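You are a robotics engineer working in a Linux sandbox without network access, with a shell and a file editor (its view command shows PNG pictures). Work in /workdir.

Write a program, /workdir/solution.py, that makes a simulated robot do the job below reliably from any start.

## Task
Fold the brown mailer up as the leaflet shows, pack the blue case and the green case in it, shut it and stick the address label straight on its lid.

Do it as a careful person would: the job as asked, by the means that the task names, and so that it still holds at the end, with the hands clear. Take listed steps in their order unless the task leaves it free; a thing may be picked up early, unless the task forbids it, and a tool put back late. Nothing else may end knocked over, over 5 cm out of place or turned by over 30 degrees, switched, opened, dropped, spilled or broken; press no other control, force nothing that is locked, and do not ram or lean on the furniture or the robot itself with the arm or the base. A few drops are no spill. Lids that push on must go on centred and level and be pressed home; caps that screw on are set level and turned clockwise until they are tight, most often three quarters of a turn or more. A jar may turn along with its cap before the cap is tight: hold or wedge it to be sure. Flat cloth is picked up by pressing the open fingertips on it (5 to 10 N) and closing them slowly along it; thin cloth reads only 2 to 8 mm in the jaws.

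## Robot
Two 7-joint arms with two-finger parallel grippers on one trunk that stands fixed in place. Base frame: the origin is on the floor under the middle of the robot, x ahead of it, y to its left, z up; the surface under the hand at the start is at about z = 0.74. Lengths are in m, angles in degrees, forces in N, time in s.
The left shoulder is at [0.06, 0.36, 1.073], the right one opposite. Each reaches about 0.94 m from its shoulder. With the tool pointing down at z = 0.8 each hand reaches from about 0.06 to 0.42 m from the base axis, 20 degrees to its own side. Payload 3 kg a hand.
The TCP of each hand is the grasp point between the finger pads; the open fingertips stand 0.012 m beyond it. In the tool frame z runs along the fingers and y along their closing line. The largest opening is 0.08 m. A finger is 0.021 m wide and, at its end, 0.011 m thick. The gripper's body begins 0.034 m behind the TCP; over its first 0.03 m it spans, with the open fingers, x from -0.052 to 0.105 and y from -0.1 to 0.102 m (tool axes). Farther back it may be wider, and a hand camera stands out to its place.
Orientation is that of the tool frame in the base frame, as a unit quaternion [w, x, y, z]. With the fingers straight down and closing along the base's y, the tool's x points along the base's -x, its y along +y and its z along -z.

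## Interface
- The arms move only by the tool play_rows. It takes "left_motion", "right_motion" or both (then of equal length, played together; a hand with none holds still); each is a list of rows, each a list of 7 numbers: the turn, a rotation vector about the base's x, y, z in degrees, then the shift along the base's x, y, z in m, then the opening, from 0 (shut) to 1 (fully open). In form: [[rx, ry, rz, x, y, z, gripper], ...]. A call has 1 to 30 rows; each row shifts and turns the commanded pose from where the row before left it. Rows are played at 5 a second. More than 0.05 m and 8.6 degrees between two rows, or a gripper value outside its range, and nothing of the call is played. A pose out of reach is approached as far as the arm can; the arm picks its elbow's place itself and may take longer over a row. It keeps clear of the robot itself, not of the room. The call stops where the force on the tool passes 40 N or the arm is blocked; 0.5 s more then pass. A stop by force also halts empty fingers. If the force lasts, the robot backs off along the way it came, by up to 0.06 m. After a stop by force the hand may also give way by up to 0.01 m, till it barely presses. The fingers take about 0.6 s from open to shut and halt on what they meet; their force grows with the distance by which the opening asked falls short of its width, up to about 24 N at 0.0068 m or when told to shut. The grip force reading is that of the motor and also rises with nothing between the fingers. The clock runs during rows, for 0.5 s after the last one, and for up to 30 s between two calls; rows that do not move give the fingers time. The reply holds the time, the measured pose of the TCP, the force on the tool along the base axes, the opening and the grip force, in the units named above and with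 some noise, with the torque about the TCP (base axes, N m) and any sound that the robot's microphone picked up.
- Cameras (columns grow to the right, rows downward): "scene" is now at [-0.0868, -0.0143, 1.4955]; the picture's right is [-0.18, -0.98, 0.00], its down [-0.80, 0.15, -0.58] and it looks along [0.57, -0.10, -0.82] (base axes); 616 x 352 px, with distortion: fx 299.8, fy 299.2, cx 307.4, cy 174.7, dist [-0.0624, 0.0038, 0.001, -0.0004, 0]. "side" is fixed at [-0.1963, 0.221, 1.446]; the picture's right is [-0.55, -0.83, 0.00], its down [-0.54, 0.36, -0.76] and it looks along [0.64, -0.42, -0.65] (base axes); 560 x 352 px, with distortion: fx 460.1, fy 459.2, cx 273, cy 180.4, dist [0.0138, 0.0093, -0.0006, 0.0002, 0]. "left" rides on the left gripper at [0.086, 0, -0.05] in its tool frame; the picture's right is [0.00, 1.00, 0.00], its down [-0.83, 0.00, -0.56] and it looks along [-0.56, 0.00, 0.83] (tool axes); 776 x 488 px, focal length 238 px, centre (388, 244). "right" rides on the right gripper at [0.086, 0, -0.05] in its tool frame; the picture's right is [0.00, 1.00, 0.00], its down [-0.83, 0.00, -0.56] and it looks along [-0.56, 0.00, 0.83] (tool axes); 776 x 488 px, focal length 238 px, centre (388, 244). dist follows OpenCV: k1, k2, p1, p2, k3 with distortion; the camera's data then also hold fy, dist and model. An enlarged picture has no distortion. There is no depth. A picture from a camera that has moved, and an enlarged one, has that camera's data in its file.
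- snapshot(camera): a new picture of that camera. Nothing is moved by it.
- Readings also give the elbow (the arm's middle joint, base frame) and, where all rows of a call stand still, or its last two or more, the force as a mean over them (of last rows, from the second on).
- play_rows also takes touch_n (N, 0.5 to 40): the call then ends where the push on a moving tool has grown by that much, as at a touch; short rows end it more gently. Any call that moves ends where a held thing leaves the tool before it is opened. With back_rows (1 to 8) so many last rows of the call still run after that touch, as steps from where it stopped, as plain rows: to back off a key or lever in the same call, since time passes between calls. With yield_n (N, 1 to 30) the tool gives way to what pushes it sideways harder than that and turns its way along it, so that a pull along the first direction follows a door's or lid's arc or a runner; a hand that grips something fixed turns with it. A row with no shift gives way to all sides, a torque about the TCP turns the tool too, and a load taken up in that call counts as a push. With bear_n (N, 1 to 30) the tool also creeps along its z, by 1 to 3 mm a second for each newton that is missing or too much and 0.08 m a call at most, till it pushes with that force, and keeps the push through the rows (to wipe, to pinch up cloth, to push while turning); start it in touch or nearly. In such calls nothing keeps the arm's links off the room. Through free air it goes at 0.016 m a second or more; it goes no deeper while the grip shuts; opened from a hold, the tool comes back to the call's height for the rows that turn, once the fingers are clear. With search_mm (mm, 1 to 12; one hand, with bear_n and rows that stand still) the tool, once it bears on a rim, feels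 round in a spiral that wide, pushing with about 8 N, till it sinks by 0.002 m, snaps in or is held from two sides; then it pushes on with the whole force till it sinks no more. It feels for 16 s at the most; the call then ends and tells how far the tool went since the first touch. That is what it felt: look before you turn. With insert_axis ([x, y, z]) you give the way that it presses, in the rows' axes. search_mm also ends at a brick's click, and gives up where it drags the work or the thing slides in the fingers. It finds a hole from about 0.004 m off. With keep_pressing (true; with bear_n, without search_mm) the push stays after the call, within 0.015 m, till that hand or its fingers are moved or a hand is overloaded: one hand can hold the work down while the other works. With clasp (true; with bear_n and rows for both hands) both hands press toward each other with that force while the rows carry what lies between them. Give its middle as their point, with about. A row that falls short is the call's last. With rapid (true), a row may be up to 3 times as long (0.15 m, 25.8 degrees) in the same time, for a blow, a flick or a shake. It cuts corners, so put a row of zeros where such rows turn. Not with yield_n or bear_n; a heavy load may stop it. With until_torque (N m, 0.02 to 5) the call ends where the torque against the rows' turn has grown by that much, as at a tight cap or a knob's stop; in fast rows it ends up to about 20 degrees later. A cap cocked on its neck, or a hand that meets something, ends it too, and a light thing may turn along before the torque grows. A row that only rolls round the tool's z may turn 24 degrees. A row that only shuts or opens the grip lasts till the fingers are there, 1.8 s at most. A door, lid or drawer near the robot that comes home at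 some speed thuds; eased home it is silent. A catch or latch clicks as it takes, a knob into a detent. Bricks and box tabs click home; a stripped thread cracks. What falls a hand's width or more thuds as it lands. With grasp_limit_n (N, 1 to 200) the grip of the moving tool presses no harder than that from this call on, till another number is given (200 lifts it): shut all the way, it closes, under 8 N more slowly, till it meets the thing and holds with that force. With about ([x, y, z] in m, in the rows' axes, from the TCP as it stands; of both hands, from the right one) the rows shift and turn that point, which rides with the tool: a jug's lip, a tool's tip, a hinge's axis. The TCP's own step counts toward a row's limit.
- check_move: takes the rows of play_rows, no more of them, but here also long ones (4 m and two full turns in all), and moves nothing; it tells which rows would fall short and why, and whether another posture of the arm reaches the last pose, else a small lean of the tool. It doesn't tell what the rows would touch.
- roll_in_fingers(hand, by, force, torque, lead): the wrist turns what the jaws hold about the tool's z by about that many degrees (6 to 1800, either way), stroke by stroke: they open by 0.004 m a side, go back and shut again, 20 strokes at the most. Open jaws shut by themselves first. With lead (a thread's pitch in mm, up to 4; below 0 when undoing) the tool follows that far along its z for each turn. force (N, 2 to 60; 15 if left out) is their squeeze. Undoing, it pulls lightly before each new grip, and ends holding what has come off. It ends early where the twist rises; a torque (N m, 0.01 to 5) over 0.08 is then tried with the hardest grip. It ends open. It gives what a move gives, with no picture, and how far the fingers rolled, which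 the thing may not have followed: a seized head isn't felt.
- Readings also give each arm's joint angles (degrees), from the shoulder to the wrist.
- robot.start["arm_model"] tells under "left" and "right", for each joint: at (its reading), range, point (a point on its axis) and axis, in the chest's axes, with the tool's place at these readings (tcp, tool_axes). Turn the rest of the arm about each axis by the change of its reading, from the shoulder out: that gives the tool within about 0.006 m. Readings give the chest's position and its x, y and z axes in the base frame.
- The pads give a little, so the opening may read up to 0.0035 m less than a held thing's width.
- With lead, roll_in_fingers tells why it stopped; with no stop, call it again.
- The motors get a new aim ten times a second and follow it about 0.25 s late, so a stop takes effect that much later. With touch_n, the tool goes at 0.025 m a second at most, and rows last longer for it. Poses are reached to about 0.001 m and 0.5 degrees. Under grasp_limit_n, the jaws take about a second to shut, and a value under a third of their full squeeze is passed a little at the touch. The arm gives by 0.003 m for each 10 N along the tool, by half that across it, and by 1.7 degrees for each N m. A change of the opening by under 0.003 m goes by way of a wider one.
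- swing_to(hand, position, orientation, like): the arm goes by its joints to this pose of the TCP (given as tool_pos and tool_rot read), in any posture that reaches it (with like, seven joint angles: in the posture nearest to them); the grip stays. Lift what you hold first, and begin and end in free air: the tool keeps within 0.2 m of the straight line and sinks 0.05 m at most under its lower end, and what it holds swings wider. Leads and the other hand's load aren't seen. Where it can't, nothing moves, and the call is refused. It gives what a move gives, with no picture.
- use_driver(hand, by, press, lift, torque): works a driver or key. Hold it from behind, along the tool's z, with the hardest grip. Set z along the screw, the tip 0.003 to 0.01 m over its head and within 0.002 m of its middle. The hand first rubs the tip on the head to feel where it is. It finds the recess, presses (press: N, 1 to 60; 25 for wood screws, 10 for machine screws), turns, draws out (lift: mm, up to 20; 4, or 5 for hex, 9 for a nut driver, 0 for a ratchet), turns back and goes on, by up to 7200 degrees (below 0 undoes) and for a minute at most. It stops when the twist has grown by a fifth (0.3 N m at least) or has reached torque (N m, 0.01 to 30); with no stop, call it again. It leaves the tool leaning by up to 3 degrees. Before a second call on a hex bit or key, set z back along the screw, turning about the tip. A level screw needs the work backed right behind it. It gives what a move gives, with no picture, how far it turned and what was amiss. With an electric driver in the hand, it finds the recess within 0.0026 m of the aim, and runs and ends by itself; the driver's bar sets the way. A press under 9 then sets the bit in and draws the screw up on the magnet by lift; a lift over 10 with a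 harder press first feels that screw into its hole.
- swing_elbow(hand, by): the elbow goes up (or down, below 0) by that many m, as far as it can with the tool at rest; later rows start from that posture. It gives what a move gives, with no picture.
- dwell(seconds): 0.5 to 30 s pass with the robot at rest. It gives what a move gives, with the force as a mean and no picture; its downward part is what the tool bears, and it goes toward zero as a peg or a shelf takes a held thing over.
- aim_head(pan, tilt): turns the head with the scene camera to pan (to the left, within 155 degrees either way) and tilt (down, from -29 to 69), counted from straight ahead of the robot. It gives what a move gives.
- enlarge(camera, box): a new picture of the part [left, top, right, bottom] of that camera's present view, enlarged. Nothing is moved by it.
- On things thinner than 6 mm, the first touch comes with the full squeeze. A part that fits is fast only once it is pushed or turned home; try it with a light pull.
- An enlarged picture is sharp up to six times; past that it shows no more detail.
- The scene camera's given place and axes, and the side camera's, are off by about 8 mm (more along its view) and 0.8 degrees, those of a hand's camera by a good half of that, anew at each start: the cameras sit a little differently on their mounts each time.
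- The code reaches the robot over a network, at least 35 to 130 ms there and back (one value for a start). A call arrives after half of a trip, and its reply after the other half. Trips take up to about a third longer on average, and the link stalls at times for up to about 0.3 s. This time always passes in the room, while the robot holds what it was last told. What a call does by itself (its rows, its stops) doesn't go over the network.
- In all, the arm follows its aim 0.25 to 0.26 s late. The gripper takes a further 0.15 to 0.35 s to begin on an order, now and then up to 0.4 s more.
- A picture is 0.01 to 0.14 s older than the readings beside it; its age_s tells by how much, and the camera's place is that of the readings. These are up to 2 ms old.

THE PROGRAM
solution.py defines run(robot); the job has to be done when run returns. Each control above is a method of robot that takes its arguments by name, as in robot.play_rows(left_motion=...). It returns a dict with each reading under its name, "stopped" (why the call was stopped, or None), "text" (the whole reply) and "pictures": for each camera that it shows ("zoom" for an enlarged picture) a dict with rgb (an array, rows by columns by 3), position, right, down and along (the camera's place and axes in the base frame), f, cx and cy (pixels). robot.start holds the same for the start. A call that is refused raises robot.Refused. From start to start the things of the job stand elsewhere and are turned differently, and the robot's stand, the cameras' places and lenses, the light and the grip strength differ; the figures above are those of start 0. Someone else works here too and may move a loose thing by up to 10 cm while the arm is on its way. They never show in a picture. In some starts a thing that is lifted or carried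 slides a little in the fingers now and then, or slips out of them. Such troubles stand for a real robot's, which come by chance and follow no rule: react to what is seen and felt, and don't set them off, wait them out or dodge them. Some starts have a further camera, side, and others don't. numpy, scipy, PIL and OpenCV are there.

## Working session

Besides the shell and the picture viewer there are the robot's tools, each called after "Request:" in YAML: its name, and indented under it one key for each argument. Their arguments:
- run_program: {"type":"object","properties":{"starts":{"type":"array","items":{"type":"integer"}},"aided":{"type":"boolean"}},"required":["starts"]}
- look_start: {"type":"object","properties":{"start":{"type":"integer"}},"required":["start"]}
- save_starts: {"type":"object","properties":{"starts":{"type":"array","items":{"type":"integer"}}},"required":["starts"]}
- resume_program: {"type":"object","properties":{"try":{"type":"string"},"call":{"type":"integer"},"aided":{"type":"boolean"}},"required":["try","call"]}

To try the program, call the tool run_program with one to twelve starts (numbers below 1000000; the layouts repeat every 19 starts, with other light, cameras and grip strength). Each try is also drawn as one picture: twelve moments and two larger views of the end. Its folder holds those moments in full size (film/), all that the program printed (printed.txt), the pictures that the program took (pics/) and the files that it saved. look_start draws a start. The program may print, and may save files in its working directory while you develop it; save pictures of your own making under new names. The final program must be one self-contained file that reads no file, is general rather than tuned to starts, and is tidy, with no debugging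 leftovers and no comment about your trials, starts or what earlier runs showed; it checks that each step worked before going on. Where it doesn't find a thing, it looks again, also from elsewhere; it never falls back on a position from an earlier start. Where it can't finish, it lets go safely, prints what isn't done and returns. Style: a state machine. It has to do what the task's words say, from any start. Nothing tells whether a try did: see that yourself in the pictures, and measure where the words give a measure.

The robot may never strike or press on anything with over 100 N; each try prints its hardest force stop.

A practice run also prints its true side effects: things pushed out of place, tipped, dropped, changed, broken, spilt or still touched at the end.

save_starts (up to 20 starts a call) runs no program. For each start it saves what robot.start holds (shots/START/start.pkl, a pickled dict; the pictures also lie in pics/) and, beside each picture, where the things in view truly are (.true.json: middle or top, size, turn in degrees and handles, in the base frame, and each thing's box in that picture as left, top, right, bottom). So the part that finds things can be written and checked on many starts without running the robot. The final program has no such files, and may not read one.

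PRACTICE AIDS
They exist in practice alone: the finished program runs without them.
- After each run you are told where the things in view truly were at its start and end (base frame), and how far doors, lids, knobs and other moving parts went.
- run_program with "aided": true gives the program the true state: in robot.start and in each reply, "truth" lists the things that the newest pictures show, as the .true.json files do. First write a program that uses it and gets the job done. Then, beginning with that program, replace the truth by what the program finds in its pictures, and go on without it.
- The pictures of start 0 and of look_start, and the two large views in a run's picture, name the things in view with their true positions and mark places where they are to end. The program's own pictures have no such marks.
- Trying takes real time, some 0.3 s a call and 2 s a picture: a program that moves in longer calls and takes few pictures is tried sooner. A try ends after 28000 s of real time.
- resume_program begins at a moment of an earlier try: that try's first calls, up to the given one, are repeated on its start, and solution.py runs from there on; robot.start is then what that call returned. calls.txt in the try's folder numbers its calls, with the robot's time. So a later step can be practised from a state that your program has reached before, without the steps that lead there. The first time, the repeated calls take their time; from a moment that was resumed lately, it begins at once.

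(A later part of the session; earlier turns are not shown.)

Request:
run_program:
  starts: [8,4,16,6]
  aided: true

```text
start 8: the program ran to its end; ended at 476 s after 349 calls; force stops 0; side effects: none; picture: runs/063_start8/film.png
truly, at the start (base frame, m): brown mailer middle [0.528, -0.121, 0.741], turned -104.0 degrees; case middle [0.734, 0.2, 0.748], turned 80.0 degrees; brown mailer inside top [0.532, -0.122, 0.743], turned -104.0 degrees; case middle [0.669, 0.064, 0.748], turned -111.0 degrees; address label middle [0.65, -0.473, 0.815], turned -63.0 degrees; brown mailer left inner wall middle [0.571, 0.051, 0.741], turned to -0.0 degrees (shut 90.0, open 0.0); guide pin middle [0.54, 0.315, 0.792], turned -90.0 degrees; brown mailer left wall top middle [0.563, 0.02, 0.741], turned to -0.0 degrees (shut 90.0, open 0.0); small black plate middle [0.655, 0.325, 0.76], turned -90.0 degrees; guide pin middle [0.49, 0.315, 0.792], turned -90.0 degrees; brown mailer left outer wall middle [0.555, -0.011, 0.741], turned to -0.0 degrees (shut 90.0, open 0.0); brown mailer left back ear middle [0.623, -0.042, 0.741], turned to 0.0 degrees (shut 90.0, open 0.0); pin block middle [0.515, 0.315, 0.752], turned -90.0 degrees; brown mailer right inner wall middle [0.486, -0.292, 0.741], turned to -0.0 degrees (shut 90.0, open 0.0); brown mailer right wall top middle [0.494, -0.261, 0.741], turned to -0.0 degrees (shut 90.0, open 0.0); brown mailer right back ear middle [0.575, -0.235, 0.741], turned to 0.0 degrees (shut 90.0, open 0.0)
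truly, at the end (base frame, m): brown mailer middle [0.463, -0.056, 0.742], turned -102.0 degrees; case middle [0.692, 0.168, 0.748], turned 90.0 degrees; brown mailer inside top [0.467, -0.057, 0.743], turned -102.0 degrees; case middle [0.591, 0.098, 0.748], turned -91.0 degrees; address label middle [0.65, -0.473, 0.815], turned -63.0 degrees; guide pin middle [0.49, 0.315, 0.792], turned -90.0 degrees; guide pin middle [0.54, 0.315, 0.792], turned -90.0 degrees; brown mailer right lid wing middle [0.497, -0.158, 0.843], turned to 2.8 degrees (shut 90.0, open 0.0); pin block middle [0.515, 0.315, 0.752], turned -90.0 degrees; brown mailer right inner wall middle [0.428, -0.223, 0.76], turned to 5.9 degrees (shut 90.0, open 0.0); brown mailer tuck flap middle [0.522, -0.068, 0.912], turned to -2.8 degrees (shut 90.0, open 0.0); brown mailer right wall top middle [0.433, -0.197, 0.743], turned to 27.3 degrees (shut 90.0, open 0.0); nest tray middle [0.515, 0.49, 0.757], turned -90.0 degrees; brown mailer right back ear middle [0.476, -0.139, 0.771], turned to 95.1 degrees (shut 90.0, open 0.0); brown mailer right front ear middle [0.417, -0.128, 0.772], turned to 90.1 degrees (shut 90.0, open 0.0); brown mailer right outer wall middle [0.44, -0.166, 0.742], turned to -0.2 degrees (shut 90.0, open 0.0)
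truly, parts that move: brown mailer left inner wall turns from 90 (shut) to 0 (open) degrees: -0 at the start, -0 to -0 on the way, -0 at the end; brown mailer left wall top turns from 90 (shut) to 0 (open) degrees: -0 at the start, -0 to -0 on the way, 0 at the end; brown mailer left outer wall turns from 90 (shut) to 0 (open) degrees: -0 at the start, -0 to -0 on the way, -0 at the end; brown mailer left back ear turns from 90 (shut) to 0 (open) degrees: 0 at the start, 0 to 0 on the way, 0 at the end; brown mailer right inner wall turns from 90 (shut) to 0 (open) degrees: -0 at the start, -0 to -0 on the way, -0 at the end; brown mailer right wall top turns from 90 (shut) to 0 (open) degrees: -0 at the start, -0 to 0.1 on the way, 0.1 at the end; brown mailer right back ear turns from 90 (shut) to 0 (open) degrees: 0 at the start, 0 to 0 on the way, 0 at the end; brown mailer right outer wall turns from 90 (shut) to 0 (open) degrees: -0 at the start, -0 to -0 on the way, -0 at the end
SURVEY t8 #7 @528 -121 -104 
CLEAR t50 #55 @528 -121 -104 
ARRANGE t84 #78 @463 -100 -88 
FRONT_FLAP t134 #116 @473 -102 -84 fw=34
TUCK_FLAP t181 #152 @465 -101 -86 tuck=36
BACK_WALL t234 #186 @467 -102 -86 bw=83 lid=6 lbe=-6 rbe=-6
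FRONT_WALL t313 #245 @474 -35 -99 fw=82 bw=71 lfe=-7 rfe=-7
RIGHT_EARS t351 #273 @463 -33 -103 rfe=90 rbe=95 rlw=4
RIGHT_FLAP t381 #293 @464 -33 -103 
Trouble raising the right side: the side flap did not stay up
RIGHT_FLAP t415 #316 @465 -33 -103 rwt=28 riw=6
RIGHT_WALL t436 #328 @465 -33 -103 
Trouble rolling the right side in: the right hand finds no way to its place
RIGHT_WALL t444 #332 @465 -33 -103 
Trouble rolling the right side in: the right hand finds no way to its place
RIGHT_WALL t451 #336 @465 -33 -103 
Trouble rolling the right side in: the right hand finds no way to its place
RIGHT_WALL t458 #340 @465 -33 -103 
Trouble rolling the right side in: the right hand finds no way to its place
Not done: rolling the right side in; folding the left ears in; raising the left side; rolling the left side in; packing the cases; folding the lid's left wing; folding the lid's right wing; creasing the tuck; shutting the lid; sticking the label on; pressing the label down

start 4: the program ran to its end; ended at 270 s after 227 calls; force stops 4, the hardest at 40 N; side effects: none; picture: runs/063_start4/film.png
truly, at the start (base frame, m): brown mailer middle [0.342, -0.054, 0.741], turned -113.0 degrees; case middle [0.504, 0.095, 0.748], turned 81.0 degrees; brown mailer inside top [0.346, -0.055, 0.743], turned -113.0 degrees; case middle [0.417, 0.22, 0.748], turned -35.0 degrees; address label middle [0.513, -0.339, 0.815], turned -90.0 degrees; label feeder middle [0.563, -0.339, 0.777], turned -90.0 degrees; leaflet middle [0.777, -0.147, 0.873], turned -93.0 degrees; brown mailer right lid wing middle [0.442, -0.196, 0.741], turned to 0.0 degrees (shut 90.0, open 0.0); brown mailer tuck flap middle [0.542, -0.137, 0.741], turned to -0.0 degrees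 (shut 90.0, open 0.0); brown mailer left inner wall middle [0.41, 0.109, 0.741], turned to -0.0 degrees (shut 90.0, open 0.0); brown mailer left wall top middle [0.398, 0.08, 0.741], turned to -0.0 degrees (shut 90.0, open 0.0); brown mailer left back ear middle [0.448, 0.01, 0.741], turned to 0.0 degrees (shut 90.0, open 0.0); brown mailer left lid wing middle [0.514, -0.025, 0.741], turned to 0.0 degrees (shut 90.0, open 0.0); brown mailer left outer wall middle [0.386, 0.05, 0.741], turned to -0.0 degrees (shut 90.0, open 0.0); brown mailer lid middle [0.478, -0.111, 0.741], turned to -0.0 degrees (shut 90.0, open 0.0); brown mailer right back ear middle [0.371, -0.174, 0.741], turned to 0.0 degrees (shut 90.0, open 0.0)
truly, at the end (base frame, m): brown mailer middle [0.362, 0.041, 0.742], turned -91.0 degrees; case middle [0.649, 0.238, 0.748], turned 90.0 degrees; brown mailer inside top [0.366, 0.041, 0.743], turned -91.0 degrees; case middle [0.56, 0.236, 0.748], turned -90.0 degrees; address label middle [0.513, -0.339, 0.815], turned -90.0 degrees; guide pin middle [0.34, 0.365, 0.792], turned -90.0 degrees; small black plate middle [0.455, 0.375, 0.76], turned -90.0 degrees; guide pin middle [0.29, 0.365, 0.792], turned -90.0 degrees; label feeder middle [0.563, -0.339, 0.777], turned -90.0 degrees; small black plate middle [0.455, 0.455, 0.76], turned -90.0 degrees; ribbed rest middle [0.455, 0.415, 0.748], turned -90.0 degrees; pin block middle [0.315, 0.365, 0.752], turned -90.0 degrees; brown mailer left inner wall middle [0.363, 0.217, 0.743], turned to -0.0 degrees (shut 90.0, open 0.0); brown mailer left wall top middle [0.363, 0.186, 0.742], turned to 0.2 degrees (shut 90.0, open 0.0); gripper head middle [0.555, 0.545, 0.793], turned -90.0 degrees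; brown mailer left outer wall middle [0.363, 0.153, 0.742], turned to 0.8 degrees (shut 90.0, open 0.0)
truly, parts that move: brown mailer right lid wing turns from 90 (shut) to 0 (open) degrees: 0 at the start, 0 to 0 on the way, 0 at the end; brown mailer tuck flap turns from 90 (shut) to 0 (open) degrees: -0 at the start, -0 to -0 on the way, -0 at the end; brown mailer left inner wall turns from 90 (shut) to 0 (open) degrees: -0 at the start, -0 to -0 on the way, -0 at the end; brown mailer left wall top turns from 90 (shut) to 0 (open) degrees: -0 at the start, -0 to -0 on the way, -0 at the end; brown mailer left back ear turns from 90 (shut) to 0 (open) degrees: 0 at the start, 0 to 0 on the way, 0 at the end; brown mailer left lid wing turns from 90 (shut) to 0 (open) degrees: 0 at the start, 0 to 0 on the way, 0 at the end; brown mailer left outer wall turns from 90 (shut) to 0 (open) degrees: -0 at the start, -0 to -0 on the way, -0 at the end; brown mailer lid turns from 90 (shut) to 0 (open) degrees: -0 at the start, -0 to -0 on the way, -0 at the end
SURVEY t7 #7 @342 -54 -113 
CLEAR t50 #55 @342 -54 -113 
ARRANGE t121 #127 @359 41 -92 
FRONT_FLAP t162 #159 @359 41 -92 
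Trouble raising the front wall: the front wall slipped off the finger
FRONT_FLAP t193 #179 @361 41 -91 
Trouble raising the front wall: the front wall slipped off the finger
FRONT_FLAP t224 #199 @361 41 -91 
Trouble raising the front wall: the front wall slipped off the finger
FRONT_FLAP t255 #219 @362 40 -91 
Trouble raising the front wall: the front wall slipped off the finger
Not done: raising the front wall; raising the tuck flap; standing the back wall up; standing the front wall up; folding the right ears in; raising the right side; rolling the right side in; folding the left ears in; raising the left side; rolling the left side in; packing the cases; folding the lid's left wing; folding the lid's right wing; creasing the tuck; shutting the lid; sticking the label on; pressing the label down

start 16: the program ran to its end; ended at 1067 s after 835 calls; force stops 1, the hardest at 40 N; side effects: none; picture: runs/063_start16/film.png
truly, at the start (base frame, m): brown mailer middle [0.612, -0.153, 0.742], turned -59.0 degrees; case middle [0.623, 0.162, 0.748], turned -140.0 degrees; brown mailer inside top [0.615, -0.151, 0.743], turned -59.0 degrees; case middle [0.512, 0.279, 0.748], turned 19.0 degrees; address label middle [0.496, -0.402, 0.815], turned -59.0 degrees; label feeder middle [0.539, -0.377, 0.777], turned -59.0 degrees; brown mailer right front ear middle [0.601, -0.276, 0.742], turned to -0.0 degrees (shut 90.0, open 0.0); brown mailer front wall middle [0.548, -0.191, 0.742], turned to -0.0 degrees (shut 90.0, open 0.0); brown mailer right outer wall middle [0.67, -0.249, 0.742], turned to -0.0 degrees (shut 90.0, open 0.0); brown mailer right wall top middle [0.687, -0.277, 0.742], turned to -0.0 degrees (shut 90.0, open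 0.0); brown mailer left lid wing middle [0.689, 0.003, 0.742], turned to -0.0 degrees (shut 90.0, open 0.0); brown mailer right inner wall middle [0.703, -0.303, 0.742], turned to -0.0 degrees (shut 90.0, open 0.0); guide pin middle [0.54, 0.365, 0.792], turned -90.0 degrees; brown mailer left back ear middle [0.622, -0.03, 0.742], turned to 0.0 degrees (shut 90.0, open 0.0); brown mailer left inner wall middle [0.52, -0.002, 0.742], turned to -0.0 degrees (shut 90.0, open 0.0); small black plate middle [0.655, 0.375, 0.76], turned -90.0 degrees
truly, at the end (base frame, m): brown mailer middle [0.424, -0.061, 0.741], turned -90.0 degrees; case middle [0.43, -0.067, 0.751], turned -91.0 degrees; brown mailer inside top [0.428, -0.061, 0.743], turned -90.0 degrees; case middle [0.432, -0.064, 0.767], turned 91.0 degrees; address label middle [0.496, -0.402, 0.815], turned -59.0 degrees; guide pin middle [0.49, 0.365, 0.792], turned -90.0 degrees; guide pin middle [0.54, 0.365, 0.792], turned -90.0 degrees; label feeder middle [0.539, -0.377, 0.777], turned -59.0 degrees; pin block middle [0.515, 0.365, 0.752], turned -90.0 degrees; brown mailer right lid wing middle [0.442, -0.132, 0.812], turned to 94.2 degrees (shut 90.0, open 0.0); brown mailer right wall top middle [0.424, -0.142, 0.8], turned to 79.0 degrees (shut 90.0, open 0.0); brown mailer right outer wall middle [0.424, -0.145, 0.771], turned to 89.3 degrees (shut 90.0, open 0.0); brown mailer right back ear middle [0.459, -0.142, 0.774], turned to 89.1 degrees (shut 90.0, open 0.0); brown mailer right inner wall middle [0.424, -0.138, 0.773], turned to 100.1 degrees (shut 90.0, open 0.0); brown mailer right front ear middle [0.377, -0.142, 0.775], turned to 89.3 degrees (shut 90.0, open 0.0); brown mailer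 tuck flap middle [0.4, -0.061, 0.853], turned to 54.0 degrees (shut 90.0, open 0.0)
truly, parts that move: brown mailer right front ear turns from 90 (shut) to 0 (open) degrees: -0 at the start, -0 to -0 on the way, -0 at the end; brown mailer front wall turns from 90 (shut) to 0 (open) degrees: -0 at the start, -0 to -0 on the way, -0 at the end; brown mailer right outer wall turns from 90 (shut) to 0 (open) degrees: -0 at the start, -0 to -0 on the way, 0 at the end; brown mailer right wall top turns from 90 (shut) to 0 (open) degrees: -0 at the start, -0 to -0 on the way, -0 at the end; brown mailer left lid wing turns from 90 (shut) to 0 (open) degrees: -0 at the start, -0 to -0 on the way, -0 at the end; brown mailer right inner wall turns from 90 (shut) to 0 (open) degrees: -0 at the start, -0 to -0 on the way, -0 at the end; brown mailer left back ear turns from 90 (shut) to 0 (open) degrees: 0 at the start, 0 to 0 on the way, 0 at the end; brown mailer left inner wall turns from 90 (shut) to 0 (open) degrees: -0 at the start, -0 to -0 on the way, -0 at the end
SURVEY t7 #7 @612 -153 -59 
CLEAR t49 #55 @612 -153 -59 
ARRANGE t105 #92 @488 -43 -93 
FRONT_FLAP t155 #131 @495 -43 -91 fw=37
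TUCK_FLAP t199 #167 @490 -42 -93 tuck=37
BACK_WALL t252 #200 @492 -42 -92 bw=82 lid=5 lbe=-6 rbe=-6
FRONT_WALL t331 #259 @491 34 -96 fw=82 bw=75 lfe=-8 rfe=-8
RIGHT_EARS t365 #287 @480 36 -100 rfe=91 rbe=94 rlw=6
RIGHT_FLAP t394 #307 @481 36 -100 
Trouble raising the right side: the side flap did not stay up
RIGHT_FLAP t426 #330 @481 36 -100 rwt=28 riw=5
  new latch True 6
RIGHT_WALL t506 #382 @482 13 -98 fw=73 bw=88 rbe=90 row=90 rwt=91 riw=89
LEFT_EARS t576 #438 @503 -60 -90 lfe=94 rwt=94 riw=85
Trouble folding the left ears in: the left hand was stopped: stopped in row 1 (left hand): the force on the tool passed its limit at 40 N (the readings are from after the stop); the commanded pose is now the measured one
LEFT_EARS t603 #465 @501 -52 -85 lbe=90 llw=9
LEFT_FLAP t633 #486 @504 -53 -87 bw=84
Trouble raising the left side: the side flap did not stay up
LEFT_FLAP t668 #510 @504 -54 -87 lwt=10 liw=24
  new latch True 6
LEFT_WALL t702 #533 @504 -53 -87 lfe=90 low=90 lwt=81 liw=100
  cases {(-183.0, 68.0, 8.0, 7, 0), (5.0, 1.0, 11.0, -4, 0)}
  cases {(4.0, 3.0, 27.0, -2, 0), (5.0, 1.0, 11.0, -4, 0)}
PACK t762 #593 @504 -53 -87 lid=-18
LEFT_WING t788 #608 @499 -51 -83 lid=-5 llw=102
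RIGHT_WING t823 #642 @496 -55 -87 lwt=95 liw=85 rlw=95
TUCK t858 #674 @502 -55 -86 lid=-12 tuck=52
SHUT t889 #696 @497 -54 -90 lid=48 lwt=89 liw=90 rwt=90
Trouble shutting the lid: the lid stands at only 48 degrees
SHUT t941 #739 @509 -52 -83 fw=55 lid=53 tuck=60 riw=90
Trouble shutting the lid: the lid stands at only 53 degrees
SHUT t994 #782 @458 -58 -86 lid=61 tuck=51 lwt=78 liw=101 rwt=79
Trouble shutting the lid: the lid stands at only 61 degrees
SHUT t1048 #825 @424 -61 -90 bw=71 lid=65 tuck=54 lwt=86 liw=93 riw=100
Trouble shutting the lid: the lid stands at only 65 degrees
Not done: shutting the lid; sticking the label on; pressing the label down

start 6: the program ran to its end; ended at 332 s after 257 calls; force stops 0; side effects: none; picture: runs/063_start6/film.png
truly, at the start (base frame, m): brown mailer middle [0.631, -0.062, 0.742], turned -117.0 degrees; case middle [0.731, 0.275, 0.748], turned 156.0 degrees; brown mailer inside top [0.635, -0.064, 0.743], turned -117.0 degrees; case middle [0.781, 0.133, 0.748], turned -16.0 degrees; address label middle [0.797, -0.39, 0.815], turned -119.0 degrees; guide pin middle [0.59, 0.365, 0.792], turned -90.0 degrees; guide pin middle [0.64, 0.365, 0.792], turned -90.0 degrees; pin block middle [0.615, 0.365, 0.752], turned -90.0 degrees; brown mailer left front ear middle [0.612, 0.059, 0.742], turned to -0.0 degrees (shut 90.0, open 0.0); brown mailer right inner wall middle [0.551, -0.22, 0.742], turned to -0.0 degrees (shut 90.0, open 0.0); brown mailer right wall top middle [0.566, -0.192, 0.742], turned to -0.0 degrees (shut 90.0, open 0.0); brown mailer right back ear middle [0.651, -0.184, 0.742], turned to -0.0 degrees (shut 90.0, open 0.0); brown mailer right lid wing middle [0.72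, -0.212, 0.742], turned to -0.0 degrees (shut 90.0, open 0.0); brown mailer right outer wall middle [0.58, -0.163, 0.742], turned to -0.0 degrees (shut 90.0, open 0.0); brown mailer left inner wall middle [0.711, 0.095, 0.742], turned to -0.0 degrees (shut 90.0, open 0.0); brown mailer left wall top middle [0.697, 0.067, 0.742], turned to -0.0 degrees (shut 90.0, open 0.0)
truly, at the end (base frame, m): brown mailer middle [0.569, -0.085, 0.742], turned -94.0 degrees; case middle [0.705, 0.239, 0.748], turned -90.0 degrees; brown mailer inside top [0.573, -0.085, 0.743], turned -94.0 degrees; case middle [0.796, 0.242, 0.748], turned -90.0 degrees; address label middle [0.797, -0.39, 0.815], turned -119.0 degrees; guide pin middle [0.59, 0.365, 0.792], turned -90.0 degrees; guide pin middle [0.64, 0.365, 0.792], turned -90.0 degrees; brown mailer right inner wall middle [0.556, -0.26, 0.742], turned to -0.0 degrees (shut 90.0, open 0.0); brown mailer right front ear middle [0.493, -0.178, 0.756], turned to -0.0 degrees (shut 90.0, open 0.0); brown mailer right wall top middle [0.558, -0.229, 0.742], turned to 0.0 degrees (shut 90.0, open 0.0); pin block middle [0.615, 0.365, 0.752], turned -90.0 degrees; brown mailer right outer wall middle [0.561, -0.197, 0.742], turned to 0.0 degrees (shut 90.0, open 0.0); brown mailer right back ear middle [0.634, -0.19, 0.742], turned to 0.0 degrees (shut 90.0, open 0.0); brown mailer front wall middle [0.5, -0.079, 0.757], turned to 32.8 degrees (shut 90.0, open 0.0); nest tray middle [0.615, 0.54, 0.757], turned -90.0 degrees; brown mailer left inner wall middle [0.583, 0.091, 0.742], turned to 0.9 degrees (shut 90.0, open 0.0)
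truly, parts that move: brown mailer left front ear turns from 90 (shut) to 0 (open) degrees: -0 at the start, -0 to -0 on the way, -0 at the end; brown mailer right inner wall turns from 90 (shut) to 0 (open) degrees: -0 at the start, -0 to -0 on the way, -0 at the end; brown mailer right wall top turns from 90 (shut) to 0 (open) degrees: -0 at the start, -0 to -0 on the way, -0 at the end; brown mailer right back ear turns from 90 (shut) to 0 (open) degrees: -0 at the start, -0 to -0 on the way, -0 at the end; brown mailer right lid wing turns from 90 (shut) to 0 (open) degrees: -0 at the start, -0 to -0 on the way, -0 at the end; brown mailer right outer wall turns from 90 (shut) to 0 (open) degrees: -0 at the start, -0 to -0 on the way, 0 at the end; brown mailer left inner wall turns from 90 (shut) to 0 (open) degrees: -0 at the start, -0 to -0 on the way, -0 at the end; brown mailer left wall top turns from 90 (shut) to 0 (open) degrees: -0 at the start, -0 to -0 on the way, -0 at the end
SURVEY t7 #7 @631 -62 -117 
CLEAR t56 #55 @631 -62 -117 
ARRANGE t103 #90 @556 -84 -98 
FRONT_FLAP t152 #128 @568 -89 -93 fw=33
TUCK_FLAP t171 #145 @568 -88 -93 
Trouble raising the tuck flap: the right hand finds no way to its place
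TUCK_FLAP t229 #187 @568 -86 -94 
Trouble raising the tuck flap: the tuck flap stands at only 0 degrees
TUCK_FLAP t255 #207 @568 -86 -94 
Trouble raising the tuck flap: the right hand finds no way to its place
TUCK_FLAP t315 #249 @569 -85 -95 
Trouble raising the tuck flap: the tuck flap stands at only 0 degrees
Not done: raising the tuck flap; standing the back wall up; standing the front wall up; folding the right ears in; raising the right side; rolling the right side in; folding the left ears in; raising the left side; rolling the left side in; packing the cases; folding the lid's left wing; folding the lid's right wing; creasing the tuck; shutting the lid; sticking the label on; pressing the label down
```

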